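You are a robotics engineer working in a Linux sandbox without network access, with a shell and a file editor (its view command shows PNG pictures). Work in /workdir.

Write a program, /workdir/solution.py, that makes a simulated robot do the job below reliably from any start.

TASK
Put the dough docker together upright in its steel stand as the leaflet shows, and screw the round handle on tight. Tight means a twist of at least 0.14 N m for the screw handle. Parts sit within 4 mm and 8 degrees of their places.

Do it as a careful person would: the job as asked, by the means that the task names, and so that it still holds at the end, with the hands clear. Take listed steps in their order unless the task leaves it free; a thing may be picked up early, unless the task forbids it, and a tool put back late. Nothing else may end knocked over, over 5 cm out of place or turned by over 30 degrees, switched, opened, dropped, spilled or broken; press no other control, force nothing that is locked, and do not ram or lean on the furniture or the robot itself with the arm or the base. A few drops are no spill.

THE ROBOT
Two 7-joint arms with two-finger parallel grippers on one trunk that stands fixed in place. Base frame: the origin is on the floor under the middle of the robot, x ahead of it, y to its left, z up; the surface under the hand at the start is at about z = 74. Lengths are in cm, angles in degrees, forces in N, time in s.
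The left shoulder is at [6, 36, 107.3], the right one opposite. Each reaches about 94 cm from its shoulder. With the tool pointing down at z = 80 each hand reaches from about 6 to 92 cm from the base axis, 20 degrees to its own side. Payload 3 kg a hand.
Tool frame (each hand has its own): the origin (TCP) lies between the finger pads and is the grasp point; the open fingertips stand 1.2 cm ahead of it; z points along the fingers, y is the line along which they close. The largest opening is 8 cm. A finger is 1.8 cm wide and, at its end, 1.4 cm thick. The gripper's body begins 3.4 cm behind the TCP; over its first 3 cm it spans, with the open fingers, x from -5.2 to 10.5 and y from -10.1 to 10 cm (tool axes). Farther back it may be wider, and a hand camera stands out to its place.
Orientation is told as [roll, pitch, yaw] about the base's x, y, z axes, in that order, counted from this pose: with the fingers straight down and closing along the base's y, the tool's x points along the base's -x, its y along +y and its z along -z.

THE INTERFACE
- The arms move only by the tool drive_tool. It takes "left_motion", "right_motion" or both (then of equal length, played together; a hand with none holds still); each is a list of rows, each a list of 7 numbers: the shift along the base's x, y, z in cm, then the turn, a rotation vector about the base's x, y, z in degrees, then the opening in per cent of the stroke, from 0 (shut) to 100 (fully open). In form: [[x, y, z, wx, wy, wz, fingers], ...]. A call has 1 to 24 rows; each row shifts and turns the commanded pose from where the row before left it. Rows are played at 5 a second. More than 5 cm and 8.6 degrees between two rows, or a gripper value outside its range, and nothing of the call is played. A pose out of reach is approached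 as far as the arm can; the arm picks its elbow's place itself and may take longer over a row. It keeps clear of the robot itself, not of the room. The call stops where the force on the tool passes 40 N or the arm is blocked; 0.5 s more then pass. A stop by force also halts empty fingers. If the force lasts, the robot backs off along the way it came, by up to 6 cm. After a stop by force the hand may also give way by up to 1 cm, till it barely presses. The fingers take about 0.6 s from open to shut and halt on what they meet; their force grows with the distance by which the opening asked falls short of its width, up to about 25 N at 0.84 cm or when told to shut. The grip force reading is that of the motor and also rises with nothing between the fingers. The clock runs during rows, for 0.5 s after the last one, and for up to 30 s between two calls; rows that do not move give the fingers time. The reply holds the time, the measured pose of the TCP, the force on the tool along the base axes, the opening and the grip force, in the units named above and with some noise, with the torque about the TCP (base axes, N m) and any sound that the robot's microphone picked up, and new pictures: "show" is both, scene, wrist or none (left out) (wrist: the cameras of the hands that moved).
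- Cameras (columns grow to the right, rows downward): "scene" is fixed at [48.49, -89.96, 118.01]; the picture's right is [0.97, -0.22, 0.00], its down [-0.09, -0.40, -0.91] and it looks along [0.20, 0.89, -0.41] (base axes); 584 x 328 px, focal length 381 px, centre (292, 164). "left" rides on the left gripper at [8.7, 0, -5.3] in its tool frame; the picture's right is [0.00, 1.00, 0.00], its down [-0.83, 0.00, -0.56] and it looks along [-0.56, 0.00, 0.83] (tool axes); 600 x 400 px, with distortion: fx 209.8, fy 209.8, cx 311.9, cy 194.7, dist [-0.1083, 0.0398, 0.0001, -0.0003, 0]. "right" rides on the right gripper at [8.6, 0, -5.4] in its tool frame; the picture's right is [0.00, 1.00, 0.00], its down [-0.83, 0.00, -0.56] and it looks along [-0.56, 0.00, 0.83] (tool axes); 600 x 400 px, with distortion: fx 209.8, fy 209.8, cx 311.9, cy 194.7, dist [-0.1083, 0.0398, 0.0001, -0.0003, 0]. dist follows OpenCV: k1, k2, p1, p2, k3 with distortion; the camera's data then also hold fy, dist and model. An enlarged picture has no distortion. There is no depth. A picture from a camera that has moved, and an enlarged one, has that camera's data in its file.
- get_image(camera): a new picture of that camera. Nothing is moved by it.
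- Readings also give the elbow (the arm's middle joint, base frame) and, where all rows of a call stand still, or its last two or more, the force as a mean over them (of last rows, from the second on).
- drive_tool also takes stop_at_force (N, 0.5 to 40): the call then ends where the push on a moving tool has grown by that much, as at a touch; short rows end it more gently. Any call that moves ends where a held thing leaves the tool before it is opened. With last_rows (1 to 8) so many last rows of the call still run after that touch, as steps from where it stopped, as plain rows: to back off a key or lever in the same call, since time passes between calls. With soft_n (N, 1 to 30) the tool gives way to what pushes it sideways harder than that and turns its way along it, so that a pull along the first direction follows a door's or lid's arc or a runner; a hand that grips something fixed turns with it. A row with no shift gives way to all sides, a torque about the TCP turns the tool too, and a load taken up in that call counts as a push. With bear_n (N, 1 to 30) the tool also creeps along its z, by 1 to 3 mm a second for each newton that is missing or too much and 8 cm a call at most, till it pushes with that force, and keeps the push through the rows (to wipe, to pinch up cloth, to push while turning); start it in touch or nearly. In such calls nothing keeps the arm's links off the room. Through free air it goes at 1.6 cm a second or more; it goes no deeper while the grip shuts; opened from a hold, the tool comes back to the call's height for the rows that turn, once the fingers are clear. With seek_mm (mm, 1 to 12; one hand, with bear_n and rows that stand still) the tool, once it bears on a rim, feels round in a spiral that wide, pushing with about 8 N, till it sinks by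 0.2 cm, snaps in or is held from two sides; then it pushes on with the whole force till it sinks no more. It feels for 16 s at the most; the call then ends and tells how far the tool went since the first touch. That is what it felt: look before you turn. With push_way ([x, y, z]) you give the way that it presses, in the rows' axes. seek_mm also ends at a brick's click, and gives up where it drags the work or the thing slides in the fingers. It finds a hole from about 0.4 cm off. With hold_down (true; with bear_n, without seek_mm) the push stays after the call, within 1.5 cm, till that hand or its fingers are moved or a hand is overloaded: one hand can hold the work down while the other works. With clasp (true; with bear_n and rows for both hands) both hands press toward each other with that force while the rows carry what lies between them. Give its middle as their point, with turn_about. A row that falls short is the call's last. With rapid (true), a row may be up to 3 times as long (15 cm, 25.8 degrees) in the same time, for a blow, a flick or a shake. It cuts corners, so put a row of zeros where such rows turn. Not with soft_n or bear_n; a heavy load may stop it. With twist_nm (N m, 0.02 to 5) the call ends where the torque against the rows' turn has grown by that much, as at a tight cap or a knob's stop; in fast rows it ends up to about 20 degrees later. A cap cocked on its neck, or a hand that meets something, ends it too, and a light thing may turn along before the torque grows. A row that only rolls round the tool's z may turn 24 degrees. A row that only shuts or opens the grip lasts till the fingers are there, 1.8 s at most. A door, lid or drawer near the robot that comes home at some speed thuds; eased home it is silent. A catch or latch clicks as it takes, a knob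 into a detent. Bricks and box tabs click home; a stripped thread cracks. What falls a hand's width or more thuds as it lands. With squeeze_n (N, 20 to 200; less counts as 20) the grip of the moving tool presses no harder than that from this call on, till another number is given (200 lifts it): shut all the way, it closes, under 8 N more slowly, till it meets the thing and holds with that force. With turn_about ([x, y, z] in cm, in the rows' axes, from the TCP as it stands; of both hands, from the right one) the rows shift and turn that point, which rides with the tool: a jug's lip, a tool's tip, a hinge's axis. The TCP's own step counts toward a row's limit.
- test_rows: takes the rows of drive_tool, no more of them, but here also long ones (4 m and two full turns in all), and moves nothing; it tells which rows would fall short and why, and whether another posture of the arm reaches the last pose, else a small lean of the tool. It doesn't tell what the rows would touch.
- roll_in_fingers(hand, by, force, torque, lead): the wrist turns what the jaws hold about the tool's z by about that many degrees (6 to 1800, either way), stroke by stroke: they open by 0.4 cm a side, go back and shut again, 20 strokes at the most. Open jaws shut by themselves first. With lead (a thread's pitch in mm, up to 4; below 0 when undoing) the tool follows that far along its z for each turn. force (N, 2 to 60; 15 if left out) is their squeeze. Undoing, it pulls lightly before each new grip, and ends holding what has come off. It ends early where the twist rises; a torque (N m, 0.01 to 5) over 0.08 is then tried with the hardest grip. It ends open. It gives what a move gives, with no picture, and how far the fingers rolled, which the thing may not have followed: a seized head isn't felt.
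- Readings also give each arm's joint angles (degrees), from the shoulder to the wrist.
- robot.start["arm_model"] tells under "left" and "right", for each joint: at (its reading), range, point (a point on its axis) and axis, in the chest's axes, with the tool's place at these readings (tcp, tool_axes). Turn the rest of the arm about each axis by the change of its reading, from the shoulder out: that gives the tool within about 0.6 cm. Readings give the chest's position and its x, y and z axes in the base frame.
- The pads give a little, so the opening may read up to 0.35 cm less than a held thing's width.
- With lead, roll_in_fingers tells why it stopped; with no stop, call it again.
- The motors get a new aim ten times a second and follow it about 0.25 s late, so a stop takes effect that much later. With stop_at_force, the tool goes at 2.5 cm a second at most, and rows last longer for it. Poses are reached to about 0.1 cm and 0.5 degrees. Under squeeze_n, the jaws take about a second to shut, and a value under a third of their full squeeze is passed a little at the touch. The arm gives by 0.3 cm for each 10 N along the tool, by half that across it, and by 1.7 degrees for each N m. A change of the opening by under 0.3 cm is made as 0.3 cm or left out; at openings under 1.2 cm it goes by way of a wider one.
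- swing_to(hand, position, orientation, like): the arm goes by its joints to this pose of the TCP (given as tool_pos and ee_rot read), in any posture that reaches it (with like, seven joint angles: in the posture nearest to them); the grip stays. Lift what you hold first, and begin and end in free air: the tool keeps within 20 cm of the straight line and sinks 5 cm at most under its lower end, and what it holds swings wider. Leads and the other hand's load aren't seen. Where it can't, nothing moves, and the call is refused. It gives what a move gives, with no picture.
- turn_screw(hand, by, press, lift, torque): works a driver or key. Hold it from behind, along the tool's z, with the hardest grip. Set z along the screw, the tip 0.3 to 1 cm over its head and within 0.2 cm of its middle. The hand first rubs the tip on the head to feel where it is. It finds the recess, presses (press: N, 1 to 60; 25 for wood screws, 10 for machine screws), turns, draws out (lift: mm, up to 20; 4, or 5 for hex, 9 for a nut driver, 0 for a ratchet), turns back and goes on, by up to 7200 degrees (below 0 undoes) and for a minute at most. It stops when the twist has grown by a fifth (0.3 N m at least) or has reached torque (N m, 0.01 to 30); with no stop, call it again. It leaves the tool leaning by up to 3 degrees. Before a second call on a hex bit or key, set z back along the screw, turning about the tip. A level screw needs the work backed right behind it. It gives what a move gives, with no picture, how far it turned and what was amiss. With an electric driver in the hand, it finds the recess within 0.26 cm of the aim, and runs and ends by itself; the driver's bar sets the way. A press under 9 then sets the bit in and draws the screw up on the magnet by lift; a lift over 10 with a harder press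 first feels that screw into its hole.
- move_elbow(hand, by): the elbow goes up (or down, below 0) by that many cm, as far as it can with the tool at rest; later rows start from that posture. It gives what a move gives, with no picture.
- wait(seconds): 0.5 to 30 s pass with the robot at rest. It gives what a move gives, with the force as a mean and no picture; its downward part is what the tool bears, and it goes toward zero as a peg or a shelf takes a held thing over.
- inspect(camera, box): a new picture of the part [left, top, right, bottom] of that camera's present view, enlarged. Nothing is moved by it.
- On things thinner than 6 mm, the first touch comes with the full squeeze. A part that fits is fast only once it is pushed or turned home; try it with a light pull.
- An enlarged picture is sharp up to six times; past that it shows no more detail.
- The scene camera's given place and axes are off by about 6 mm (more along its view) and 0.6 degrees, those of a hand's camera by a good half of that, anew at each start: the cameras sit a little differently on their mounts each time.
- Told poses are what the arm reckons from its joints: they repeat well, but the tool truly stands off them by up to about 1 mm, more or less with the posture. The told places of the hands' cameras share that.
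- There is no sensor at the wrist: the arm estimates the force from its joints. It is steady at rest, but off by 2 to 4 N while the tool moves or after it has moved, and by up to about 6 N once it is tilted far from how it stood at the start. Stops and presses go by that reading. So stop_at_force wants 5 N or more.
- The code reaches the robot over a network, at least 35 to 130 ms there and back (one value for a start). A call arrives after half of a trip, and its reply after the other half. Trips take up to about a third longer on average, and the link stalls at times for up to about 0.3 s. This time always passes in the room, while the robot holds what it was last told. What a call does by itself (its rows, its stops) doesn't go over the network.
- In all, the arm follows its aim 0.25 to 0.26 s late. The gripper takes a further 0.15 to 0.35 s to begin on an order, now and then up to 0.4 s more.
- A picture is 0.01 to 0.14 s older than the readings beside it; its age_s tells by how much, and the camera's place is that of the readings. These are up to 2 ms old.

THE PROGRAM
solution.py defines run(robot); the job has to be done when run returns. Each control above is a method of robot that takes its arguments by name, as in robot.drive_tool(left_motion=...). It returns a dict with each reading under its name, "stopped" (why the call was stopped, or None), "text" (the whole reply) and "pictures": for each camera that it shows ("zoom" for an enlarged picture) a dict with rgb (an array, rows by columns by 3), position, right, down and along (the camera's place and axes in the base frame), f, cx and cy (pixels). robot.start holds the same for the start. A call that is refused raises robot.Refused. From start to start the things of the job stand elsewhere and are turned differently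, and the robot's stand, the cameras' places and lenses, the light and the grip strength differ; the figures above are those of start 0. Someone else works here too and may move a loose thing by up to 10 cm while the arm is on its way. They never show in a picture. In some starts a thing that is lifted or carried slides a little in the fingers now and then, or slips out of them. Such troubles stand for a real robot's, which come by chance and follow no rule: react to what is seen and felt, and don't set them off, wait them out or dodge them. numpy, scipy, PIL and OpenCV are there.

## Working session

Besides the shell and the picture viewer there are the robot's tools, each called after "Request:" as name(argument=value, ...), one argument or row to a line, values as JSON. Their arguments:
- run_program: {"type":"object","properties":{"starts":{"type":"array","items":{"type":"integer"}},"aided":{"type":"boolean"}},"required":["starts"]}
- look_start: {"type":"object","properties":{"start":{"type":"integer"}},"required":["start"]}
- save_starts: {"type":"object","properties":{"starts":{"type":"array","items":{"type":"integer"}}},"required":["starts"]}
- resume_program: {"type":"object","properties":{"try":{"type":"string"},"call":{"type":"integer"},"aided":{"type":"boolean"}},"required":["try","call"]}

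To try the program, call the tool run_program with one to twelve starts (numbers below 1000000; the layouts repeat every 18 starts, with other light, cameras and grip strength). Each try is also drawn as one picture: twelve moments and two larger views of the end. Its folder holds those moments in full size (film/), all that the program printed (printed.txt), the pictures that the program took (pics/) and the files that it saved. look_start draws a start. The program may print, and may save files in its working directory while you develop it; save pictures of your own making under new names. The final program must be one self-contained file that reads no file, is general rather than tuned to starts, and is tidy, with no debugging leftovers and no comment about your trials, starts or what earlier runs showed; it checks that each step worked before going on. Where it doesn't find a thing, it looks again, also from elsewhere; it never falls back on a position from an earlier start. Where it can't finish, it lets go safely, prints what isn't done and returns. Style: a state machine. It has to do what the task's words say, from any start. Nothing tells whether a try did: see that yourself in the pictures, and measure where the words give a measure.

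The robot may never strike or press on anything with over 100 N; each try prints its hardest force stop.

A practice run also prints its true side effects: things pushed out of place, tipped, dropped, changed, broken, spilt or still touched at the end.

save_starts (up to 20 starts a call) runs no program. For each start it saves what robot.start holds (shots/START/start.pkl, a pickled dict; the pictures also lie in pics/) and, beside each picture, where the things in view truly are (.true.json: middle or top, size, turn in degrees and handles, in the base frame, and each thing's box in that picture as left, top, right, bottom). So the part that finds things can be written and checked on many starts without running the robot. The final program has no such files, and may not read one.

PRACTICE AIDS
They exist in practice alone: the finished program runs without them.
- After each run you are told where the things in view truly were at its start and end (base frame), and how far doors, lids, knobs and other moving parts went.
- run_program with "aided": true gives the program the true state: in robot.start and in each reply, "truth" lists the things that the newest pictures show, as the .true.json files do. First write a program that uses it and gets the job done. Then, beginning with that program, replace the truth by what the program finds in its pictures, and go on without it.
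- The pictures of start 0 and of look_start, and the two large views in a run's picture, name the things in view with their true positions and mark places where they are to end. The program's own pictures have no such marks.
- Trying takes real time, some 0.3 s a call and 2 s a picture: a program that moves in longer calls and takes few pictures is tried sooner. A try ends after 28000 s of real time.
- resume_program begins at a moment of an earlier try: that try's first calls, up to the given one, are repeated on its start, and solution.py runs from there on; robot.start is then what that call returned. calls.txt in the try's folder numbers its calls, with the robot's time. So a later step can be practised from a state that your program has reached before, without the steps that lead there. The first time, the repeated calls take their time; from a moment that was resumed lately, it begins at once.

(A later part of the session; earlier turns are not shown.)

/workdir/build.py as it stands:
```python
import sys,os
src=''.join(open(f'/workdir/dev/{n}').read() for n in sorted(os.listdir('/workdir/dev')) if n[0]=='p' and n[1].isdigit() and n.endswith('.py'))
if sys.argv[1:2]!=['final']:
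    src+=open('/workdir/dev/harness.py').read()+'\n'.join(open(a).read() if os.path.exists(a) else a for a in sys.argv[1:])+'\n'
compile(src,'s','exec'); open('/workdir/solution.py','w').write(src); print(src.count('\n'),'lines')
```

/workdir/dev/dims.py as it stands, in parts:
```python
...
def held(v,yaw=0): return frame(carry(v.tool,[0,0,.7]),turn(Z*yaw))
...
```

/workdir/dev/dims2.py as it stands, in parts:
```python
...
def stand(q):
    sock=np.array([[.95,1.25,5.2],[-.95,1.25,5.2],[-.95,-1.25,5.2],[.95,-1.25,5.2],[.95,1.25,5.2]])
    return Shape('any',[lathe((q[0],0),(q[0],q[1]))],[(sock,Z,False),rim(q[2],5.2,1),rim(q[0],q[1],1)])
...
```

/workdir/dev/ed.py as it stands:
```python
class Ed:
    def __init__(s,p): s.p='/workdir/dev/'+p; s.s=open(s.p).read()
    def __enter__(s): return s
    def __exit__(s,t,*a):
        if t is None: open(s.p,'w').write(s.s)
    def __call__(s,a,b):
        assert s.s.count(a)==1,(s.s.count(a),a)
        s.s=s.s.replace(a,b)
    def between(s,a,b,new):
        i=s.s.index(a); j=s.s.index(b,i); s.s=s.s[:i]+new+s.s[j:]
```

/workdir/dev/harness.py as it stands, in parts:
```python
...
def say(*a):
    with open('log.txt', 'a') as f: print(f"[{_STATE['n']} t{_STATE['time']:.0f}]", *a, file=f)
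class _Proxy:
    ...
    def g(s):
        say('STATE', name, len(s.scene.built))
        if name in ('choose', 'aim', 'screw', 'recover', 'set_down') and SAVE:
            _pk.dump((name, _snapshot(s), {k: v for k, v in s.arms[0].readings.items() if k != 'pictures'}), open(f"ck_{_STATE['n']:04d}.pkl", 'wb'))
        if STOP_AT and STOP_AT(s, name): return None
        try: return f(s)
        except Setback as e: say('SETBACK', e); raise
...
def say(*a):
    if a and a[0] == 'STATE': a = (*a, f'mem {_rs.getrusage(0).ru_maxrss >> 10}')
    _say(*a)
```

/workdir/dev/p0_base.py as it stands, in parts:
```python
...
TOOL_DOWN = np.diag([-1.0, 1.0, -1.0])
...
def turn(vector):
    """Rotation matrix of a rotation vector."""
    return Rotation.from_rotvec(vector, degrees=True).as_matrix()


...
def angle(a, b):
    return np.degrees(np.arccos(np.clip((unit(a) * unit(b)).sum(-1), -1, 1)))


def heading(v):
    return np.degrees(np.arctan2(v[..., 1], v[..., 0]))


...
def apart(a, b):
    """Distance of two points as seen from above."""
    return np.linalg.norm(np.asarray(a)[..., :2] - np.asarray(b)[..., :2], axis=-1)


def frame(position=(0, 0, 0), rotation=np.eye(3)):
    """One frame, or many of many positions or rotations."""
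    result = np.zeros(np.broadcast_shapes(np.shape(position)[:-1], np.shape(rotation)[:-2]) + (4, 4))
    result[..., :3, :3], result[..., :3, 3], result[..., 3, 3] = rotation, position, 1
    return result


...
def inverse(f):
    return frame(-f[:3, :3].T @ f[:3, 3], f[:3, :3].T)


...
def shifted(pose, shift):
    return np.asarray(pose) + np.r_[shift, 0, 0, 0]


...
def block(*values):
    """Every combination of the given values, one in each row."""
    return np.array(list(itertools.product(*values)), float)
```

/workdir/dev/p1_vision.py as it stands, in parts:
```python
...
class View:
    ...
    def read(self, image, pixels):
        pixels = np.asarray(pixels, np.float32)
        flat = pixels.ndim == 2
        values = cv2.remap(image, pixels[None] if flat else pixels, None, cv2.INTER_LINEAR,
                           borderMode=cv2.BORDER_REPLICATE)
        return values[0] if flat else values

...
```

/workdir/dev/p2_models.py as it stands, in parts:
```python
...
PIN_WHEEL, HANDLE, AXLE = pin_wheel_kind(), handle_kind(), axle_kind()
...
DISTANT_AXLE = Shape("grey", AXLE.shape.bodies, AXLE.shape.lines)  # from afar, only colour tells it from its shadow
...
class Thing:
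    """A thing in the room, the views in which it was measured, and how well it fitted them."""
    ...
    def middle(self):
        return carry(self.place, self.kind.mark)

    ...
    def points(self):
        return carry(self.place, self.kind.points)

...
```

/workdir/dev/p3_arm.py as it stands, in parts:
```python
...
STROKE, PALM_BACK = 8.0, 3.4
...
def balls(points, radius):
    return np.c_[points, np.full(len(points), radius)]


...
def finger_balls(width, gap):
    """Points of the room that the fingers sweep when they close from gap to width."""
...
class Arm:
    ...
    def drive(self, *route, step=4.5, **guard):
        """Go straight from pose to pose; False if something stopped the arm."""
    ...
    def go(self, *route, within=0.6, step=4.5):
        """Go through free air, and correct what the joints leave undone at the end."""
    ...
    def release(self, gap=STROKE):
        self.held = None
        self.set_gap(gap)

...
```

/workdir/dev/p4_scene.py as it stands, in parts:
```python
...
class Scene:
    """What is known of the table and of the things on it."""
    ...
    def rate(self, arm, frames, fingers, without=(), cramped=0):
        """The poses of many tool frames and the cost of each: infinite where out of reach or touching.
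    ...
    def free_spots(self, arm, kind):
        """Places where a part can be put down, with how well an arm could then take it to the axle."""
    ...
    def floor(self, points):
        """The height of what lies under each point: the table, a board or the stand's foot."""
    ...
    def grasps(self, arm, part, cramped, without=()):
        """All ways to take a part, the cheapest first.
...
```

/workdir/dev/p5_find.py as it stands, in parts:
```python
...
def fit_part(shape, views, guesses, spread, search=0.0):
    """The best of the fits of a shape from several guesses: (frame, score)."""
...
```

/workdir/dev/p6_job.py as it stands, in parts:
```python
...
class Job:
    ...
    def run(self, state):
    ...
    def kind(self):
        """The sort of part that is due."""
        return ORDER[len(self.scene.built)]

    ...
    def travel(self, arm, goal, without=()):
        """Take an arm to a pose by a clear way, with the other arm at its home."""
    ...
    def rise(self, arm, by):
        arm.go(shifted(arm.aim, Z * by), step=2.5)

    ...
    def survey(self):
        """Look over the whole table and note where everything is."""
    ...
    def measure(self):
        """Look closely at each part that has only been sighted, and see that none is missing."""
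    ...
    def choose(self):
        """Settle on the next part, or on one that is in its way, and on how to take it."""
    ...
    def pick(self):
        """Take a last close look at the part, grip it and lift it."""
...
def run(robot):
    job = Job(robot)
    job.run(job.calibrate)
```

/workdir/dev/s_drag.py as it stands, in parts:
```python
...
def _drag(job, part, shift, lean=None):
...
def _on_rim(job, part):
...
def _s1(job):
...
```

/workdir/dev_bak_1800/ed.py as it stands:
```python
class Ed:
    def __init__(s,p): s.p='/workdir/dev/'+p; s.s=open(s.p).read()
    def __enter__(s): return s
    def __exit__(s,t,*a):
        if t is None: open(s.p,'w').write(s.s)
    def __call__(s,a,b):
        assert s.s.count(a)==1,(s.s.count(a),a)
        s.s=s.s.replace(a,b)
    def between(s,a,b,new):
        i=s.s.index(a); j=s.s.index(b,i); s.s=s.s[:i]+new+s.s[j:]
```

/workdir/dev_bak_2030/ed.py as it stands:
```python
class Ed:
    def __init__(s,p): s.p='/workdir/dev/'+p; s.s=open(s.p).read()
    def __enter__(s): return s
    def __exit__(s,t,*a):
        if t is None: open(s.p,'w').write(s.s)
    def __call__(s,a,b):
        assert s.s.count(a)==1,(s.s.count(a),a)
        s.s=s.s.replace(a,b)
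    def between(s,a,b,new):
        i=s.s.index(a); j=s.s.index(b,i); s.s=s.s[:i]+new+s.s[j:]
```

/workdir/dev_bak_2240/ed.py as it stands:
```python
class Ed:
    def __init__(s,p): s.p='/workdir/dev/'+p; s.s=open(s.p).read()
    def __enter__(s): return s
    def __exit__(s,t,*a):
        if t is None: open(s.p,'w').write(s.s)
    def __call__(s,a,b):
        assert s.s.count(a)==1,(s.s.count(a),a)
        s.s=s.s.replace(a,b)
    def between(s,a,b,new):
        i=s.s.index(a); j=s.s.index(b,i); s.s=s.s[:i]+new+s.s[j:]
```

Request:
resume_program(
  try="033_start103",
  call=160,
  aided=true,
)

```text
start 103: the program ran to its end; ended at 271 s after 50 calls; force stops 0; side effects: none; picture: runs/034_start103/film.png
truly, at the start (base frame, cm): docker axle middle [70.5, -17.0, 85.0], turned -90.0 degrees; guide wheel middle [57.3, -19.2, 75.7], turned 25.0 degrees; pin wheel middle [55.7, 18.2, 75.9], turned 98.0 degrees; spacer middle [63.6, -31.9, 75.7], turned 35.0 degrees; pin wheel middle [48.5, 35.4, 74.7], turned -145.0 degrees; spacer middle [64.8, -20.1, 75.7], turned 179.0 degrees; pin wheel middle [72.2, 27.0, 75.9], turned 8.0 degrees; spacer middle [71.6, -33.7, 75.0], turned 179.0 degrees; pin wheel middle [68.1, 36.6, 75.4], turned -158.0 degrees; guide wheel middle [51.3, -34.7, 75.1], turned 121.0 degrees; screw handle middle [66.4, -15.7, 76.4], turned -31.0 degrees; axle board middle [63.5, -22.5, 76.1], turned -90.0 degrees; docker stand middle [64.5, 1.5, 76.6], turned -90.0 degrees; pin wheel board middle [62.1, 25.7, 75.0], turned -91.0 degrees; docker leaflet middle [90.0, 1.5, 87.3], turned -90.0 degrees
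truly, at the end (base frame, cm): docker axle middle [64.5, 1.6, 84.8], turned -90.0 degrees; guide wheel middle [64.5, 1.5, 83.1], turned 42.0 degrees; pin wheel middle [64.5, 1.5, 84.3], turned 90.0 degrees; spacer middle [63.6, -31.9, 75.7], turned 35.0 degrees; pin wheel middle [48.5, 35.4, 74.7], turned -145.0 degrees; spacer middle [43.9, 10.4, 74.5], turned 168.0 degrees; pin wheel middle [72.2, 27.0, 75.9], turned 8.0 degrees; spacer middle [71.6, -33.7, 75.0], turned 179.0 degrees; pin wheel middle [68.1, 36.6, 75.4], turned -158.0 degrees; guide wheel middle [51.3, -34.7, 75.1], turned 121.0 degrees; screw handle middle [66.4, -15.7, 76.4], turned -31.0 degrees; docker stand middle [64.5, 1.5, 76.6], turned -90.0 degrees; axle board middle [63.5, -22.5, 76.1], turned -90.0 degrees
The spacer lies cramped and is dragged into the open.
The spacer lies cramped and is dragged into the open.
Traceback (most recent call last):
  File "solution.py", line 2024, in run
    (SCRIPT or (lambda j: j.run(getattr(j, name))))(job)
    ~~~~~~~~~~~~~~~~~~~~~~~~~~~~~~~~~~~~~~~~~~~~~~~^^^^^
  File "solution.py", line 2084, in _s1
    p = _on_rim(job, p)
  File "solution.py", line 2068, in _on_rim
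    job.part, job.grasp = part, best; job.pick(); arm = job.arm
                                      ~~~~~~~~^^
  File "solution.py", line 1985, in g
    try: return f(s)
                ~^^^
  File "solution.py", line 1691, in pick
    _, arm, held, planned, gap = self.grasp
    ^^^^^^^^^^^^^^^^^^^^^^^^^^
TypeError: cannot unpack non-iterable NoneType object
```

```bash
cd /workdir; cut -c1-220 runs/034_start103/log.txt | head -80
```

```text
[160 t0] STATE choose 3 mem 107
[160 t0]   plan spacer right [ 64.75 -20.17  76.64  -0.41  -0.41  56.97] held [ 0.01 -0.    0.93] tau 0 gap 4.0 cost 12.8 without [] (3.3s)
[160 t0] STATE pick 3 mem 176
[162 t196]     swing_to left {'hand': 'left', 'position': [40.0, 48.0, 102.0], 'orientation': [0, 0, 0], 'like': [20.0, -30.0, 0.0, 156.0, 0.0, 54.0, 20.0]} pos [39.95, 47.98, 102.04] [0.0, -0.1, 0.2] F [1.9, 1.1, -1.3] 
[164 t199]   fit#0 spacer [72, 74, 3] [ 64.83 -20.21  75.71] axis [-0. -0.  1.] tilt 0.1 yaw -3.3 score 0.83 (0.1s)
[170 t207]   inhand#1 spacer [9] [ 0.04 -0.04  0.95] moved [ 0.01 -0.04  0.03] [0.07 0.77 0.33] scores [0.85 0.85 0.35 0.18 0.27 0.09] gap 2.08
[174 t212] STATE measure 3 mem 176
[176 t217]     swing_to right {'hand': 'right', 'position': [40.0, -48.0, 102.0], 'orientation': [0, 0, 0], 'like': [-20.0, -30.0, -0.0, 156.0, -0.0, 54.0, -20.0]} pos [40.02, -48.02, 102.0] [0.2, 0.0, 0.1] F [0.7, -0.7,
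[180 t224]     move_elbow left {'hand': 'left', 'by': 30} pos [36.19, -7.6, 99.01] [0.1, 0.1, -35.6] F [2.1, 2.6, -1.0] T [-0.25, 0.52, -0.02] gap 8.01 | None ['left hand out of reach, approached as far as the arm can: r
[181 t224]   fit#2 spacer [17, 20] [48.28  5.98 74.19] axis [-0.02  0.01  1.  ] tilt 1.6 yaw -0.0 score 0.87 (0.2s)
[181 t224]   fit#3 spacer [17, 20] [48.22  5.96 74.51] axis [-0.01  0.01  1.  ] tilt 1.0 yaw 0.5 score 0.82 (0.0s)
[181 t224] DRAG spacer [48.22  5.96 74.51] (-4, 0, 0) lean 0 right [48.22  5.96 76.13  0.    0.   45.  ]
[181 t224] STATE push 3 mem 176
[184 t231]     swing_to left {'hand': 'left', 'position': [40.0, 48.0, 102.0], 'orientation': [0, 0, 0], 'like': [20.0, -30.0, 0.0, 156.0, 0.0, 54.0, 20.0]} pos [40.04, 48.03, 102.04] [0.1, -0.1, -0.2] F [-0.2, 1.6, -0.9
[186 t235]     move_elbow right {'hand': 'right', 'by': 30} pos [48.18, 5.95, 81.15] [-0.2, 0.0, 44.9] F [-0.6, -0.4, 0.8] T [-0.02, -0.1, -0.07] gap 0.0 | None ['right hand out of reach, approached as far as the arm can
[188 t238]     drive_tool right {'stop_at_force': 7} pos [48.22, 5.97, 76.25] [-0.2, 0.0, 44.9] F [0.3, 0.0, 0.9] T [-0.03, 0.07, -0.01] gap 0.0 | stopped in row 1 (right hand): the force on the tool changed by as much a
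[191 t242]        move_elbow [48.18, 5.95, 81.15] [-0.6, -0.4, 0.8] 
[191 t242]        drive_tool [48.18, 6.0, 77.18] [0.3, 0.2, 0.1] 
[191 t242]        drive_tool [48.22, 5.97, 76.25] [0.3, 0.0, 0.9] stopped in row 1 (right hand): the force
[191 t242]        drive_tool [48.24, 5.99, 76.24] [-0.4, -0.9, 4.9] 
[191 t242]        drive_tool [43.74, 6.04, 76.22] [2.3, 1.5, 4.8] 
[191 t242]        drive_tool [43.67, 5.93, 81.99] [0.6, 0.1, -0.1] 
[191 t242] STATE measure 3 mem 176
[194 t250]     move_elbow left {'hand': 'left', 'by': 30} pos [46.3, 21.11, 99.01] [0.1, 0.1, -38.6] F [0.4, 2.4, -1.4] T [-0.25, 0.14, -0.05] gap 8.01 | None ['left hand out of reach, approached as far as the arm can: r
[197 t253]     move_elbow left {'hand': 'left', 'by': 30} pos [34.86, -13.16, 99.0] [0.1, 0.1, -38.6] F [1.7, 2.3, -1.5] T [-0.25, 0.34, -0.02] gap 8.01 | None ['left hand out of reach, approached as far as the arm can: 
[198 t253]   fit#4 spacer [34, 37] [44.08  6.15 74.25] axis [-0.02  0.01  1.  ] tilt 1.2 yaw 8.0 score 0.86 (0.2s)
[198 t253]   fit#5 spacer [34, 37] [44.04  6.08 74.5 ] axis [-0.01  0.01  1.  ] tilt 1.0 yaw 8.4 score 0.83 (0.0s)
[198 t253] MOVED [-4.18  0.12 -0.01] axis [-0.01  0.01  1.  ]
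[198 t253] DRAG spacer [44.04  6.08 74.5 ] (0, 4, 0) lean 32 left [ 44.8    6.46  76.72  17.35  27.32 -70.75]
[198 t253] STATE push 3 mem 179
[202 t260]     drive_tool left {'stop_at_force': 7} pos [44.83, 6.38, 76.59] [17.3, 27.3, -71.0] F [2.8, -1.1, 0.2] T [-0.16, 0.38, 0.22] gap 0.0 | stopped in row 1 (left hand): the force on the tool changed by as much a
[205 t265]        drive_tool [44.82, 6.45, 81.72] [1.6, 1.0, -2.4] 
[205 t265]        drive_tool [44.77, 6.43, 77.72] [2.2, 0.3, -2.6] 
[205 t265]        drive_tool [44.83, 6.38, 76.59] [2.8, -1.1, 0.2] stopped in row 1 (left hand): the force 
[205 t265]        drive_tool [44.83, 6.38, 76.57] [2.0, 0.5, 4.9] 
[205 t265]        drive_tool [44.77, 10.73, 76.57] [0.2, -1.5, 3.5] 
[205 t265]        drive_tool [44.82, 10.92, 82.4] [1.6, 0.5, -1.9] 
[205 t265] STATE measure 3 mem 179
[207 t268]     move_elbow left {'hand': 'left', 'by': 30} pos [38.88, 22.49, 99.0] [-0.1, -0.1, -34.1] F [1.7, 1.5, -1.5] T [-0.29, 0.17, -0.14] gap 8.01 | None ['left hand out of reach, approached as far as the arm can:
[210 t271]   fit#6 spacer [47, 49] [44.   10.41 74.15] axis [-0.02  0.    1.  ] tilt 1.4 yaw 0.0 score 0.87 (0.2s)
[210 t271]   fit#7 spacer [47, 49] [43.91 10.3  74.5 ] axis [-0.01  0.01  1.  ] tilt 0.8 yaw -0.8 score 0.81 (0.0s)
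[210 t271] MOVED [-0.13  4.22  0.  ] axis [-0.01  0.01  1.  ]
[210 t271] no stroke (4, 0, 0) 64
[210 t271] no stroke (0, -4, 0) 56
[210 t271] STATE pick 3 mem 186
[210 t271] Traceback (most recent call last):
  File "solution.py", line 2024, in run
    (SCRIPT or (lambda j: j.run(getattr(j, name))))(job)
    ~~~~~~~~~~~~~~~~~~~~~~~~~~~~~~~~~~~~~~~~~~~~~~~^^^^^
  File "solution.py", line 2084, in _s1
    p = _on_rim(job, p)
  File "solution.py", line 2068, in _on_rim
    job.part, job.grasp = part, best; job.pick(); arm = job.arm
                                      ~~~~~~~~^^
  File "solution.py", line 1985, in g
    try: return f(s)
                ~^^^
  File "solution.py", line 1691, in pick
    _, arm, held, planned, gap = self.grasp
    ^^^^^^^^^^^^^^^^^^^^^^^^^^
TypeError: cannot unpack non-iterable NoneType object
```

```bash
cd /workdir; export OMP_NUM_THREADS=1 OPENBLAS_NUM_THREADS=1; cat > /tmp/e.py <<'E'
exec(open('/workdir/dev/ed.py').read())
with Ed('s_drag.py') as e:
    e.between("    s = job.scene; best = None", "    job.part, job.grasp = part, best", """    s = job.scene
    gs = [g for a in job.arms for c in (0, 1) for g in s.grasps(a, part, c)]
    best = min(gs, key=lambda g: abs(angle(-Z, g.held[:3, 2]) - 45) + .3 * g.cost); say('tau', angle(-Z, best.held[:3, 2]), best.cost)
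""")
    e("    tools = frame(Z * .25) @ places @ inverse(held); ok = angle(tools[:, :3, 2], -Z) < 60", "    tools = frame(Z * .4) @ places @ inverse(held); ok = angle(tools[:, :3, 2], -Z) < 70")
    e("poses, cost = s.rate(arm, tools[ok], finger_balls(2.2, 4));", "poses, cost = s.rate(arm, tools[ok], finger_balls(2.2, 4), (), 1);")
    e("shifted(poses[i], -.25 * Z)", "shifted(poses[i], -.4 * Z)")
    e.between("    s = job.scene; job.choose(); job.pick(); job.put_down", "    p = _on_rim(job, p)\n    p = _drag(job, p, 4.5", "    s = job.scene; job.choose(); p = job.part\n")
E
python3 /tmp/e.py; python3 build.py dev/s_drag.py "SCRIPT=_s1; RESUME='/workdir/runs/033_start103/ck_0160.pkl'"
```

```text
2091 lines
```

Request:
resume_program(
  try="033_start103",
  call=160,
  aided=true,
)

```text
start 103: the program ran to its end; ended at 222 s after 18 calls; force stops 0; side effects: docker spacer is still touched; picture: runs/035_start103/film.png
truly, at the start (base frame, cm): docker axle middle [70.5, -17.0, 85.0], turned -90.0 degrees; guide wheel middle [57.3, -19.2, 75.7], turned 25.0 degrees; pin wheel middle [55.7, 18.2, 75.9], turned 98.0 degrees; spacer middle [63.6, -31.9, 75.7], turned 35.0 degrees; pin wheel middle [48.5, 35.4, 74.7], turned -145.0 degrees; spacer middle [64.8, -20.1, 75.7], turned 179.0 degrees; pin wheel middle [72.2, 27.0, 75.9], turned 8.0 degrees; spacer middle [71.6, -33.7, 75.0], turned 179.0 degrees; pin wheel middle [68.1, 36.6, 75.4], turned -158.0 degrees; guide wheel middle [51.3, -34.7, 75.1], turned 121.0 degrees; screw handle middle [66.4, -15.7, 76.4], turned -31.0 degrees; axle board middle [63.5, -22.5, 76.1], turned -90.0 degrees; docker stand middle [64.5, 1.5, 76.6], turned -90.0 degrees; pin wheel board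 middle [62.1, 25.7, 75.0], turned -91.0 degrees; docker leaflet middle [90.0, 1.5, 87.3], turned -90.0 degrees
truly, at the end (base frame, cm): docker axle middle [64.5, 1.6, 84.8], turned -90.0 degrees; guide wheel middle [64.5, 1.5, 83.1], turned 42.0 degrees; pin wheel middle [64.5, 1.5, 84.3], turned 90.0 degrees; spacer middle [63.6, -31.9, 75.7], turned 35.0 degrees; pin wheel middle [48.5, 35.4, 74.7], turned -145.0 degrees; spacer middle [61.3, -15.5, 93.9], turned 132.0 degrees; pin wheel middle [72.2, 27.0, 75.9], turned 8.0 degrees; spacer middle [71.6, -33.7, 75.0], turned 179.0 degrees; pin wheel middle [68.1, 36.6, 75.4], turned -158.0 degrees; guide wheel middle [51.3, -34.7, 75.1], turned 121.0 degrees; screw handle middle [66.4, -15.7, 76.4], turned -31.0 degrees; axle board middle [63.5, -22.5, 76.1], turned -90.0 degrees; docker stand middle [64.5, 1.5, 76.6], turned -90.0 degrees; docker leaflet middle [90.0, 1.5, 87.3], turned -90.0 degrees; sprinkles middle [43.5, 79.5, 77.3], turned 0.0 degrees; pin wheel board middle [62.1, 25.7, 75.0], turned -91.0 degrees
ine 2024, in run
    (SCRIPT or (lambda j: j.run(getattr(j, name))))(job)
    ~~~~~~~~~~~~~~~~~~~~~~~~~~~~~~~~~~~~~~~~~~~~~~~^^^^^
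  File "solution.py", line 2080, in _s1
    p = _on_rim(job, p)
  File "solution.py", line 2075, in _on_rim
    job.travel(arm, shifted(pose, 2.5 * Z)); arm.drive(shifted(pose, -Z * .1), stop_at_force=6); arm.release(4.2)
    ~~~~~~~~~~^^^^^^^^^^^^^^^^^^^^^^^^^^^^^
  File "solution.py", line 1475, in travel
    arm.go(*self.scene.route(arm, goal, without))
    ~~~~~~^^^^^^^^^^^^^^^^^^^^^^^^^^^^^^^^^^^^^^^
  File "solution.py", line 736, in go
    raise Setback(f"the {self.side} arm fell short of its pose")
<run_path>.Setback: the right arm fell short of its pose
```

```bash
cd /workdir; grep -v "move_elbow\|swing_to" runs/035_start103/log.txt | cut -c1-200 | head -90
```

```text
[160 t0] STATE choose 3 mem 107
[160 t0]   plan spacer right [ 64.75 -20.17  76.64  -0.41  -0.41  56.97] held [ 0.01 -0.    0.93] tau 0 gap 4.0 cost 12.8 without [] (3.5s)
[160 t0] tau 29.999999999999993 19.873052293473954
[160 t0] STATE pick 3 mem 176
[165 t206]   fit#0 spacer [72, 74, 4] [ 64.84 -20.11  75.74] axis [-0.  0.  1.] tilt 0.2 yaw -1.6 score 0.78 (0.1s)
[170 t212] rim cost inf
[171 t216]     drive_tool right {} pos [61.6, -15.36, 94.97] [0.1, 13.8, -145.4] F [-0.3, -0.6, 0.3] T [0.01, -0.05, -0.13] gap 2.11 | None ['right hand out of reach, approached as far as the arm can:
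[172 t217]     drive_tool right {} pos [61.56, -15.36, 94.96] [0.1, 13.8, -145.9] F [0.1, -0.8, 1.2] T [-0.09, -0.02, 0.03] gap 2.11 | None ['right hand out of reach, approached as far as the arm can:
[173 t218]     drive_tool right {} pos [61.56, -15.36, 94.97] [0.1, 13.8, -145.9] F [0.0, -0.9, 1.0] T [-0.08, -0.03, 0.02] gap 2.11 | None ['right hand out of reach, approached as far as the arm can:
[174 t218]     drive_tool right {} pos [61.56, -15.36, 94.96] [0.1, 13.8, -145.9] F [0.2, -0.8, 1.2] T [-0.1, -0.03, 0.01] gap 2.11 | None ['right hand out of reach, approached as far as the arm can: 
[175 t219]     drive_tool right {} pos [61.56, -15.36, 94.96] [0.1, 13.8, -145.9] F [0.1, -0.7, 1.2] T [-0.12, -0.01, 0.03] gap 2.11 | None ['right hand out of reach, approached as far as the arm can:
[176 t220]     drive_tool right {} pos [61.56, -15.36, 94.96] [0.1, 13.8, -145.9] F [0.1, -0.8, 1.1] T [-0.1, 0.0, 0.02] gap 2.11 | None ['right hand out of reach, approached as far as the arm can: ro
[177 t221]     drive_tool right {} pos [61.56, -15.36, 94.96] [0.1, 13.8, -145.9] F [0.1, -0.9, 1.1] T [-0.11, -0.03, 0.01] gap 2.11 | None ['right hand out of reach, approached as far as the arm can:
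[178 t222]     drive_tool right {} pos [61.56, -15.36, 94.96] [0.1, 13.8, -145.9] F [0.1, -0.8, 1.2] T [-0.11, -0.03, 0.02] gap 2.11 | None ['right hand out of reach, approached as far as the arm can:
[178 t222] Traceback (most recent call last):
  File "solution.py", line 2024, in run
    (SCRIPT or (lambda j: j.run(getattr(j, name))))(job)
    ~~~~~~~~~~~~~~~~~~~~~~~~~~~~~~~~~~~~~~~~~~~~~~~^^^^^
  File "solution.py", line 2080, in _s1
    p = _on_rim(job, p)
  File "solution.py", line 2075, in _on_rim
    job.travel(arm, shifted(pose, 2.5 * Z)); arm.drive(shifted(pose, -Z * .1), stop_at_force=6); arm.release(4.2)
    ~~~~~~~~~~^^^^^^^^^^^^^^^^^^^^^^^^^^^^^
  File "solution.py", line 1475, in travel
    arm.go(*self.scene.route(arm, goal, without))
    ~~~~~~^^^^^^^^^^^^^^^^^^^^^^^^^^^^^^^^^^^^^^^
  File "solution.py", line 736, in go
    raise Setback(f"the {self.side} arm fell short of its pose")
<run_path>.Setback: the right arm fell short of its pose
```

```bash
cd /workdir; export OMP_NUM_THREADS=1 OPENBLAS_NUM_THREADS=1; cat > /tmp/e.py <<'E'
exec(open('/workdir/dev/ed.py').read())
with Ed('s_drag.py') as e:
    e.between("def _on_rim(job, part):", "def _s1(job):", """def _rim_plan(s, arm, kind, held, spots):
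    sq = turn(Z * (90 - heading(held[1, :3])))
    k, yaw, sl, up = block(range(len(spots)), range(0, 360, 30), (-90, -80, -72, 72, 80, 90), (.3, .7, 1.2, 2)).T
    places = frame(spots[k.astype(int)] + Z * kind.radius, turn(np.outer(yaw, Z)) @ turn(np.outer(sl, Y)) @ sq)
    tools = frame(np.outer(up, Z)) @ places @ inverse(held); ok = angle(tools[:, :3, 2], -Z) < 70
    if not ok.any(): return np.inf, None, None
    poses, cost = s.rate(arm, tools[ok], finger_balls(2.2, 4), (), 1); cost += (.3 * k + 10 * up + .5 * (90 - abs(sl)))[ok]; i = cost.argmin()
    return cost[i], poses[i], places[ok][i]
def _on_rim(job, part):
    s = job.scene; seen = {}; spots = {a.side: s.free_spots(a, part.kind)[0][:2] for a in job.arms}
    for g in [g for a in job.arms for c in (0, 1) for g in s.grasps(a, part, c)]:
        key = (g.arm.side, round(g.held[0, 2], 1))
        if key not in seen: seen[key] = (g.cost * .2 + _rim_plan(s, g.arm, part.kind, g.held, spots[g.arm.side])[0], g)
    c, best = min(seen.values(), key=lambda v: v[0]); say('tau', best.held[:3, 2], c); assert c < np.inf
    job.part, job.grasp = part, best; job.pick(); arm = job.arm
    c, pose, place = _rim_plan(s, arm, part.kind, arm.held.place, spots[arm.side]); say('rim', c, pose, place[:3, 2]); assert c < np.inf
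    job.travel(arm, shifted(pose, 2.5 * Z)); arm.drive(pose, stop_at_force=6); arm.release(4.2)
    s.loose.insert(0, Thing(part.kind, place)); job.rise(arm, 6)
    try: job.measure()
    except Setback: job.survey(); job.measure()
    p = min((t for t in s.loose if t.kind is part.kind), key=lambda t: apart(t.middle, place[:3, 3])); say('ON RIM', p.middle, p.place[:3, 2]); return p
""")
E
python3 /tmp/e.py; python3 build.py dev/s_drag.py "SCRIPT=_s1; RESUME='/workdir/runs/033_start103/ck_0160.pkl'"
```

```text
2097 lines
```

Request:
resume_program(
  try="033_start103",
  call=160,
  aided=true,
)

```text
start 103: the program ran to its end; ended at 246 s after 34 calls; force stops 0; side effects: none; picture: runs/036_start103/film.png
truly, at the start (base frame, cm): docker axle middle [70.5, -17.0, 85.0], turned -90.0 degrees; guide wheel middle [57.3, -19.2, 75.7], turned 25.0 degrees; pin wheel middle [55.7, 18.2, 75.9], turned 98.0 degrees; spacer middle [63.6, -31.9, 75.7], turned 35.0 degrees; pin wheel middle [48.5, 35.4, 74.7], turned -145.0 degrees; spacer middle [64.8, -20.1, 75.7], turned 179.0 degrees; pin wheel middle [72.2, 27.0, 75.9], turned 8.0 degrees; spacer middle [71.6, -33.7, 75.0], turned 179.0 degrees; pin wheel middle [68.1, 36.6, 75.4], turned -158.0 degrees; guide wheel middle [51.3, -34.7, 75.1], turned 121.0 degrees; screw handle middle [66.4, -15.7, 76.4], turned -31.0 degrees; axle board middle [63.5, -22.5, 76.1], turned -90.0 degrees; docker stand middle [64.5, 1.5, 76.6], turned -90.0 degrees; pin wheel board middle [62.1, 25.7, 75.0], turned -91.0 degrees; docker leaflet middle [90.0, 1.5, 87.3], turned -90.0 degrees
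truly, at the end (base frame, cm): docker axle middle [64.5, 1.6, 84.8], turned -90.0 degrees; guide wheel middle [64.5, 1.5, 83.1], turned 42.0 degrees; pin wheel middle [64.5, 1.5, 84.3], turned 90.0 degrees; spacer middle [63.6, -31.9, 75.7], turned 35.0 degrees; pin wheel middle [48.5, 35.4, 74.7], turned -145.0 degrees; spacer middle [49.1, 1.1, 74.5], turned 125.0 degrees; pin wheel middle [72.2, 27.0, 75.9], turned 8.0 degrees; spacer middle [71.6, -33.7, 75.0], turned 179.0 degrees; pin wheel middle [68.1, 36.6, 75.4], turned -158.0 degrees; guide wheel middle [51.3, -34.7, 75.1], turned 121.0 degrees; screw handle middle [65.6, -15.2, 76.4], turned -30.0 degrees; axle board middle [63.5, -22.5, 76.1], turned -90.0 degrees; docker stand middle [64.5, 1.5, 76.6], turned -90.0 degrees
The spacer lies cramped and is dragged into the open.
Traceback (most recent call last):
  File "solution.py", line 2024, in run
    (SCRIPT or (lambda j: j.run(getattr(j, name))))(job)
    ~~~~~~~~~~~~~~~~~~~~~~~~~~~~~~~~~~~~~~~~~~~~~~~^^^^^
  File "solution.py", line 2095, in _s1
    job.picks = 0; job.run(job.pick)
                   ~~~~~~~^^^^^^^^^^
  File "solution.py", line 1456, in run
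    state = state()
  File "solution.py", line 1985, in g
    try: return f(s)
                ~^^^
  File "solution.py", line 1692, in pick
    self.arm, arm.asked_gap = arm, gap
              ^^^^^^^^^^^^^
AttributeError: 'NoneType' object has no attribute 'asked_gap' and no __dict__ for setting new attributes
```

```bash
cd /workdir; grep -v "move_elbow\|swing_to" runs/036_start103/log.txt | cut -c1-200 | head -110
```

```text
[160 t0] STATE choose 3 mem 107
[160 t0]   plan spacer right [ 64.75 -20.17  76.64  -0.41  -0.41  56.97] held [ 0.01 -0.    0.93] tau 0 gap 4.0 cost 12.8 without [] (3.3s)
[160 t0] tau [-0.42  0.   -0.91] 17.19272926572394
[160 t0] STATE pick 3 mem 177
[165 t203]   fit#0 spacer [72, 74, 4] [ 64.89 -20.21  75.69] axis [-0. -0.  1.] tilt 0.3 yaw -4.5 score 0.81 (0.0s)
[170 t209] rim 12.4356144760535 [48.55  0.95 75.79  0.05 47.   59.93] [0.48 0.82 0.31]
[174 t218] STATE measure 3 mem 177
[179 t223]   fit#1 spacer [16, 18] [48.32  0.27 75.39] axis [0.53 0.84 0.05] tilt 87.0 yaw -19.6 score 0.40 (0.2s)
[179 t223]   fit#2 spacer [16, 18] [48.63  0.28 74.79] axis [0.53 0.85 0.01] tilt 89.6 yaw 144.8 score 0.81 (0.3s)
[179 t223]   fit#3 spacer [16, 18] [48.71  0.19 75.09] axis [0.55 0.83 0.06] tilt 86.8 yaw 128.0 score 0.59 (0.0s)
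[179 t223] ON RIM [48.71  0.19 75.09] [0.55 0.83 0.06]
[179 t223] DRAG spacer [48.71  0.19 75.09] [2.5  3.74 0.  ] lean 32 left [ 49.35   0.75  77.91  17.35  27.32 -55.75]
[179 t223] STATE push 3 mem 177
[186 t236]     drive_tool left {'stop_at_force': 7} pos [49.45, 0.68, 77.75] [17.5, 27.3, -56.0] F [2.4, 0.9, 0.7] T [-0.27, 0.4, 0.22] gap 0.0 | stopped in row 1 (left hand): the force on the tool ch
[189 t241]        drive_tool [49.28, 0.67, 78.93] [2.0, 0.3, -1.9] 
[189 t241]        drive_tool [49.41, 0.77, 78.95] [1.1, 1.1, -0.5] 
[189 t241]        drive_tool [49.45, 0.68, 77.75] [2.4, 0.9, 0.7] stopped in row 1 (left hand): the force 
[189 t241]        drive_tool [49.44, 0.68, 77.74] [3.2, 0.6, 3.5] 
[189 t241]        drive_tool [52.2, 4.93, 77.52] [-0.2, 0.4, -1.6] 
[189 t241]        drive_tool [52.14, 4.89, 83.51] [1.8, 0.5, -0.1] 
[189 t241] STATE measure 3 mem 177
[194 t246]   fit#4 spacer [30, 33] [50.18  3.46 75.96] axis [-0.7  -0.15  0.7 ] tilt 45.4 yaw -171.8 score 0.03 (0.2s)
[194 t246]   fit#5 spacer [30, 33] [48.98  2.64 76.19] axis [-0.69 -0.1   0.72] tilt 44.3 yaw -162.7 score 0.10 (0.3s)
[194 t246]   fit#6 spacer [30, 33] [48.78  1.9  75.89] axis [-0.23  0.58  0.78] tilt 38.3 yaw 124.6 score 0.20 (0.3s)
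[194 t246]   fit#7 spacer [30, 33] [48.99  1.08 74.58] axis [-0.2   0.45  0.87] tilt 29.4 yaw 115.3 score 0.40 (0.3s)
[194 t246]   fit#8 spacer [30, 33] [48.94  0.97 74.97] axis [0.01 0.49 0.87] tilt 29.6 yaw 115.3 score 0.28 (0.0s)
[194 t246] MOVED [ 0.23  0.78 -0.12] axis [0.01 0.49 0.87]
[194 t246]   plan spacer None without [] (3.9s)
[194 t246] STATE pick 3 mem 180
[194 t246] Traceback (most recent call last):
  File "solution.py", line 2024, in run
    (SCRIPT or (lambda j: j.run(getattr(j, name))))(job)
    ~~~~~~~~~~~~~~~~~~~~~~~~~~~~~~~~~~~~~~~~~~~~~~~^^^^^
  File "solution.py", line 2095, in _s1
    job.picks = 0; job.run(job.pick)
                   ~~~~~~~^^^^^^^^^^
  File "solution.py", line 1456, in run
    state = state()
  File "solution.py", line 1985, in g
    try: return f(s)
                ~^^^
  File "solution.py", line 1692, in pick
    self.arm, arm.asked_gap = arm, gap
              ^^^^^^^^^^^^^
AttributeError: 'NoneType' object has no attribute 'asked_gap' and no __dict__ for setting new attributes
```

```bash
cd /workdir; export OMP_NUM_THREADS=1 OPENBLAS_NUM_THREADS=1; cat > /tmp/e.py <<'E'
exec(open('/workdir/dev/ed.py').read())
with Ed('p5_find.py') as e:
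    e("    for _ in range(4):\n        found = fit_part(DISTANT_AXLE", "    for _ in range(7):\n        found = fit_part(DISTANT_AXLE")
with Ed('s_drag.py') as e:
    e.between("    p = _drag(job, p, 4.5 * unit", "    g0 = Scene.grasps", "")
E
python3 /tmp/e.py; python3 build.py dev/s_drag.py "SCRIPT=_s1; RESUME='/workdir/runs/033_start103/ck_0160.pkl'"
```

```text
2095 lines
```

Request:
resume_program(
  try="033_start103",
  call=160,
  aided=true,
)

```text
start 103: the program ran to its end; ended at 296 s after 69 calls; force stops 0; side effects: none; picture: runs/037_start103/film.png
truly, at the start (base frame, cm): docker axle middle [70.5, -17.0, 85.0], turned -90.0 degrees; guide wheel middle [57.3, -19.2, 75.7], turned 25.0 degrees; pin wheel middle [55.7, 18.2, 75.9], turned 98.0 degrees; spacer middle [63.6, -31.9, 75.7], turned 35.0 degrees; pin wheel middle [48.5, 35.4, 74.7], turned -145.0 degrees; spacer middle [64.8, -20.1, 75.7], turned 179.0 degrees; pin wheel middle [72.2, 27.0, 75.9], turned 8.0 degrees; spacer middle [71.6, -33.7, 75.0], turned 179.0 degrees; pin wheel middle [68.1, 36.6, 75.4], turned -158.0 degrees; guide wheel middle [51.3, -34.7, 75.1], turned 121.0 degrees; screw handle middle [66.4, -15.7, 76.4], turned -31.0 degrees; axle board middle [63.5, -22.5, 76.1], turned -90.0 degrees; docker stand middle [64.5, 1.5, 76.6], turned -90.0 degrees; pin wheel board middle [62.1, 25.7, 75.0], turned -91.0 degrees; docker leaflet middle [90.0, 1.5, 87.3], turned -90.0 degrees
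truly, at the end (base frame, cm): docker axle middle [64.5, 1.6, 84.8], turned -90.0 degrees; guide wheel middle [64.5, 1.5, 83.1], turned 42.0 degrees; pin wheel middle [64.6, 1.6, 84.3], turned 90.0 degrees; spacer middle [63.6, -31.9, 75.7], turned 35.0 degrees; pin wheel middle [48.5, 35.4, 74.7], turned -145.0 degrees; spacer middle [64.5, 1.5, 85.5], turned 34.0 degrees; pin wheel middle [72.2, 27.0, 75.9], turned 8.0 degrees; spacer middle [71.6, -33.7, 75.0], turned 179.0 degrees; pin wheel middle [68.1, 36.6, 75.4], turned -158.0 degrees; guide wheel middle [51.3, -34.7, 75.1], turned 121.0 degrees; screw handle middle [65.6, -15.2, 76.4], turned -29.0 degrees; docker stand middle [64.5, 1.5, 76.6], turned -90.0 degrees; docker leaflet middle [90.0, 1.5, 87.3], turned -90.0 degrees; axle board middle [63.5, -22.5, 76.1], turned -90.0 degrees; pin wheel board middle [62.1, 25.7, 75.0], turned -91.0 degrees; sprinkles middle [43.5, 79.5, 77.3], turned 0.0 degrees
Step 4: the spacer is in place.
```

```bash
cd /workdir; grep -v "move_elbow\|swing_to" runs/037_start103/log.txt | cut -c1-200 | tail -n +10 | head -70
```

```text
[180 t224]   fit#3 spacer [17, 19] [48.53  0.2  75.09] axis [0.55 0.83 0.04] tilt 87.5 yaw -20.4 score 0.59 (0.0s)
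[180 t224] ON RIM [48.53  0.2  75.09] [0.55 0.83 0.04]
[180 t224]   plan spacer right [ 48.51   0.17  75.94   2.83  29.97 -32.29] held [-0.42  0.    0.74] tau 90 gap 2.8 cost 4.5 without [] (1.3s)
[180 t224] STATE pick 3 mem 178
[182 t229]   fit#4 spacer [17, 19, 21] [48.49  0.3  75.04] axis [0.54 0.84 0.01] tilt 89.3 yaw 119.6 score 0.78 (0.0s)
[186 t235] STATE aim 3 mem 178
[186 t235] STATE set_down 3 mem 178
[188 t239]   inhand#5 spacer [27] [-0.45 -0.    0.73] moved [-0.05 -0.    0.05] [ 0.05 -0.54 -0.15] scores [0.81 0.77 0.78 0.81 0.02 0.1 ] gap 0.99
[192 t243] STATE measure 3 mem 195
[199 t254]   fit#6 spacer [35, 38] [48.03  5.93 74.77] axis [-0.7   0.71 -0.03] tilt 91.7 yaw -128.2 score 0.75 (0.2s)
[199 t254]   fit#7 spacer [35, 38] [48.    5.95 75.1 ] axis [ 0.67 -0.74  0.07] tilt 86.0 yaw -116.7 score 0.49 (0.0s)
[199 t254] STATE choose 3 mem 195
[199 t254]   plan spacer right [ 48.     5.95  75.8   -0.    46.   -47.8 ] held [-0.5   0.    0.49] tau 40 gap 4.0 cost 4.4 without [] (3.7s)
[199 t254] STATE pick 3 mem 195
[204 t267]   fit#8 spacer [35, 38, 43] [47.98  5.91 75.09] axis [ 0.7  -0.71  0.03] tilt 88.0 yaw -124.7 score 0.63 (0.0s)
[211 t275] STATE aim 3 mem 195
[219 t285]   inhand#9 spacer [58] [-0.48 -0.14  0.55] moved [ 0.01 -0.14  0.03] [-0.31  0.01  0.16] scores [0.66 0.65 0.43 0.31 0.06 0.  ] gap 2.0
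[219 t285]   mouth#10 [54, 57] [64.66  1.42 94.57] axis [-0.  0.  1.] tilt 0.2 yaw 0.1 score 0.78
[225 t290] STATE lower 3 mem 195
[226 t293]   probe spacer (0, 0) sunk 4.90 of 4.90
[228 t296] STATE verify 3 mem 195
[229 t296]   fit#11 spacer [68] [64.67  1.4  85.4 ] axis [-0.   -0.01  1.  ] tilt 0.4 yaw 1.5 score 0.69 (0.0s)
[229 t296] STATE choose 4 mem 195
```

```bash
cd /workdir; export OMP_NUM_THREADS=1 OPENBLAS_NUM_THREADS=1; cat > dev/s_dead.py <<'E'
def _dump(job, off):
    s = job.scene; st = job.choose
    while not (job.arm and job.arm.held):
        try: st = st()
        except Setback: st = job.recover
    arm = job.arm; kind = arm.held.kind; held = arm.held.place
    xy = s.stand.middle[:2] + off; ground = s.floor(np.r_[xy, 0][None])[0]
    b, l, sp = block(range(-120, 121, 20), range(0, 70, 10), range(0, 360, 30)).T
    axes = turn(np.outer(b, Z)) @ turn(np.outer(l, -Y)) @ turn(np.outer(sp, Z)) @ TOOL_DOWN
    load = np.vstack([finger_balls(kind.width, kind.width + 1), balls(arm.held.points[::6], 0.)])
    pts = arm.held.points @ np.swapaxes(axes, 1, 2); mid = axes @ arm.held.middle
    tilt = angle(axes @ held[:3, 2], Z); tilt = np.abs(tilt - 90) if kind is HANDLE else tilt
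    best = (np.inf,)
    for up in (.5, 1, 2, 3, 4, 6, 8, 12, 16, 22):
        o = np.c_[xy - mid[:, :2], ground + up - pts[..., 2].min(1)]
        poses, cost = s.rate(arm, frame(o, axes), load); cost += 3 * up + .15 * tilt
        if cost.min() < best[0]: best = (cost.min(), poses[cost.argmin()], up, tilt[cost.argmin()])
    say('DUMP', kind.name, xy, best)
    if best[0] == np.inf: return job.aim
    job.travel(arm, shifted(best[1], 2 * Z)); arm.go(best[1], within=.1); arm.release(kind.width + 1); job.rise(arm, 6); arm.asked_gap = STROKE
    return job.survey
def _s2(job):
    global STOP_AT
    for n in range(len(job.scene.built), 11):
        st = _dump(job, np.array(SPOTS[n], float)) if n in SPOTS else job.choose
        STOP_AT = lambda j, name: len(j.scene.built) > n
        job.run(st); STOP_AT = None
        if len(job.scene.built) == n: return
    job.run(job.choose)
E
python3 build.py dev/s_dead.py "SPOTS={3:(-4.2,0.5),4:(10.6,1),5:(14.3,-5),6:(12,-4),7:(4.6,-1.5),9:(10.3,-0.5),10:(10,3)}; SCRIPT=_s2; RESUME='/workdir/runs/033_start103/ck_0160.pkl'"
```

```text
2072 lines
```

Request:
resume_program(
  try="033_start103",
  call=160,
  aided=true,
)

```text
start 103: the program did not end by itself; ended at 16017 s after 7684 calls; force stops 2, the hardest at 59 N; side effects: none; picture: runs/038_start103/film.png
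truly, at the start (base frame, cm): docker axle middle [70.5, -17.0, 85.0], turned -90.0 degrees; guide wheel middle [57.3, -19.2, 75.7], turned 25.0 degrees; pin wheel middle [55.7, 18.2, 75.9], turned 98.0 degrees; spacer middle [63.6, -31.9, 75.7], turned 35.0 degrees; pin wheel middle [48.5, 35.4, 74.7], turned -145.0 degrees; spacer middle [64.8, -20.1, 75.7], turned 179.0 degrees; pin wheel middle [72.2, 27.0, 75.9], turned 8.0 degrees; spacer middle [71.6, -33.7, 75.0], turned 179.0 degrees; pin wheel middle [68.1, 36.6, 75.4], turned -158.0 degrees; guide wheel middle [51.3, -34.7, 75.1], turned 121.0 degrees; screw handle middle [66.4, -15.7, 76.4], turned -31.0 degrees; axle board middle [63.5, -22.5, 76.1], turned -90.0 degrees; docker stand middle [64.5, 1.5, 76.6], turned -90.0 degrees; pin wheel board middle [62.1, 25.7, 75.0], turned -91.0 degrees; docker leaflet middle [90.0, 1.5, 87.3], turned -90.0 degrees
truly, at the end (base frame, cm): docker axle middle [64.5, 1.6, 84.8], turned -90.0 degrees; guide wheel middle [64.5, 1.6, 83.1], turned 47.0 degrees; pin wheel middle [64.5, 1.6, 84.3], turned 119.0 degrees; spacer middle [64.5, 1.6, 85.5], turned 69.0 degrees; pin wheel middle [64.5, 1.6, 89.1], turned -180.0 degrees; spacer middle [64.6, 1.5, 87.9], turned -136.0 degrees; pin wheel middle [75.1, 2.3, 74.7], turned 43.0 degrees; spacer middle [79.3, -4.1, 74.5], turned -19.0 degrees; pin wheel middle [64.6, 1.6, 86.7], turned 88.0 degrees; guide wheel middle [51.3, -34.7, 75.1], turned 121.0 degrees; screw handle middle [66.4, -15.7, 76.4], turned -31.0 degrees; sprinkles middle [43.5, 79.5, 77.3], turned 0.0 degrees; pin wheel board middle [62.1, 25.7, 75.0], turned -91.0 degrees; axle board middle [63.5, -22.5, 76.1], turned -90.0 degrees
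Setback: the left arm was stopped: stopped in row 20 (left hand): the force on the tool passed its limit at 59 N (the readings are from after the stop); the commanded pose is now the measured one.
Setback: the left arm was stopped: stopped in row 1 (left hand): the force on the tool passed its limit at 45 N (the readings are from after the stop); the commanded pose is now the measured one.
Step 4: the spacer is in place.
Step 5: the pin wheel is in place.
The spacer lies cramped and is dragged into the open.
Step 6: the spacer is in place.
Setback: not in sight: spacer.
Setback: not in sight: spacer.
Step 7: the pin wheel is in place.
```

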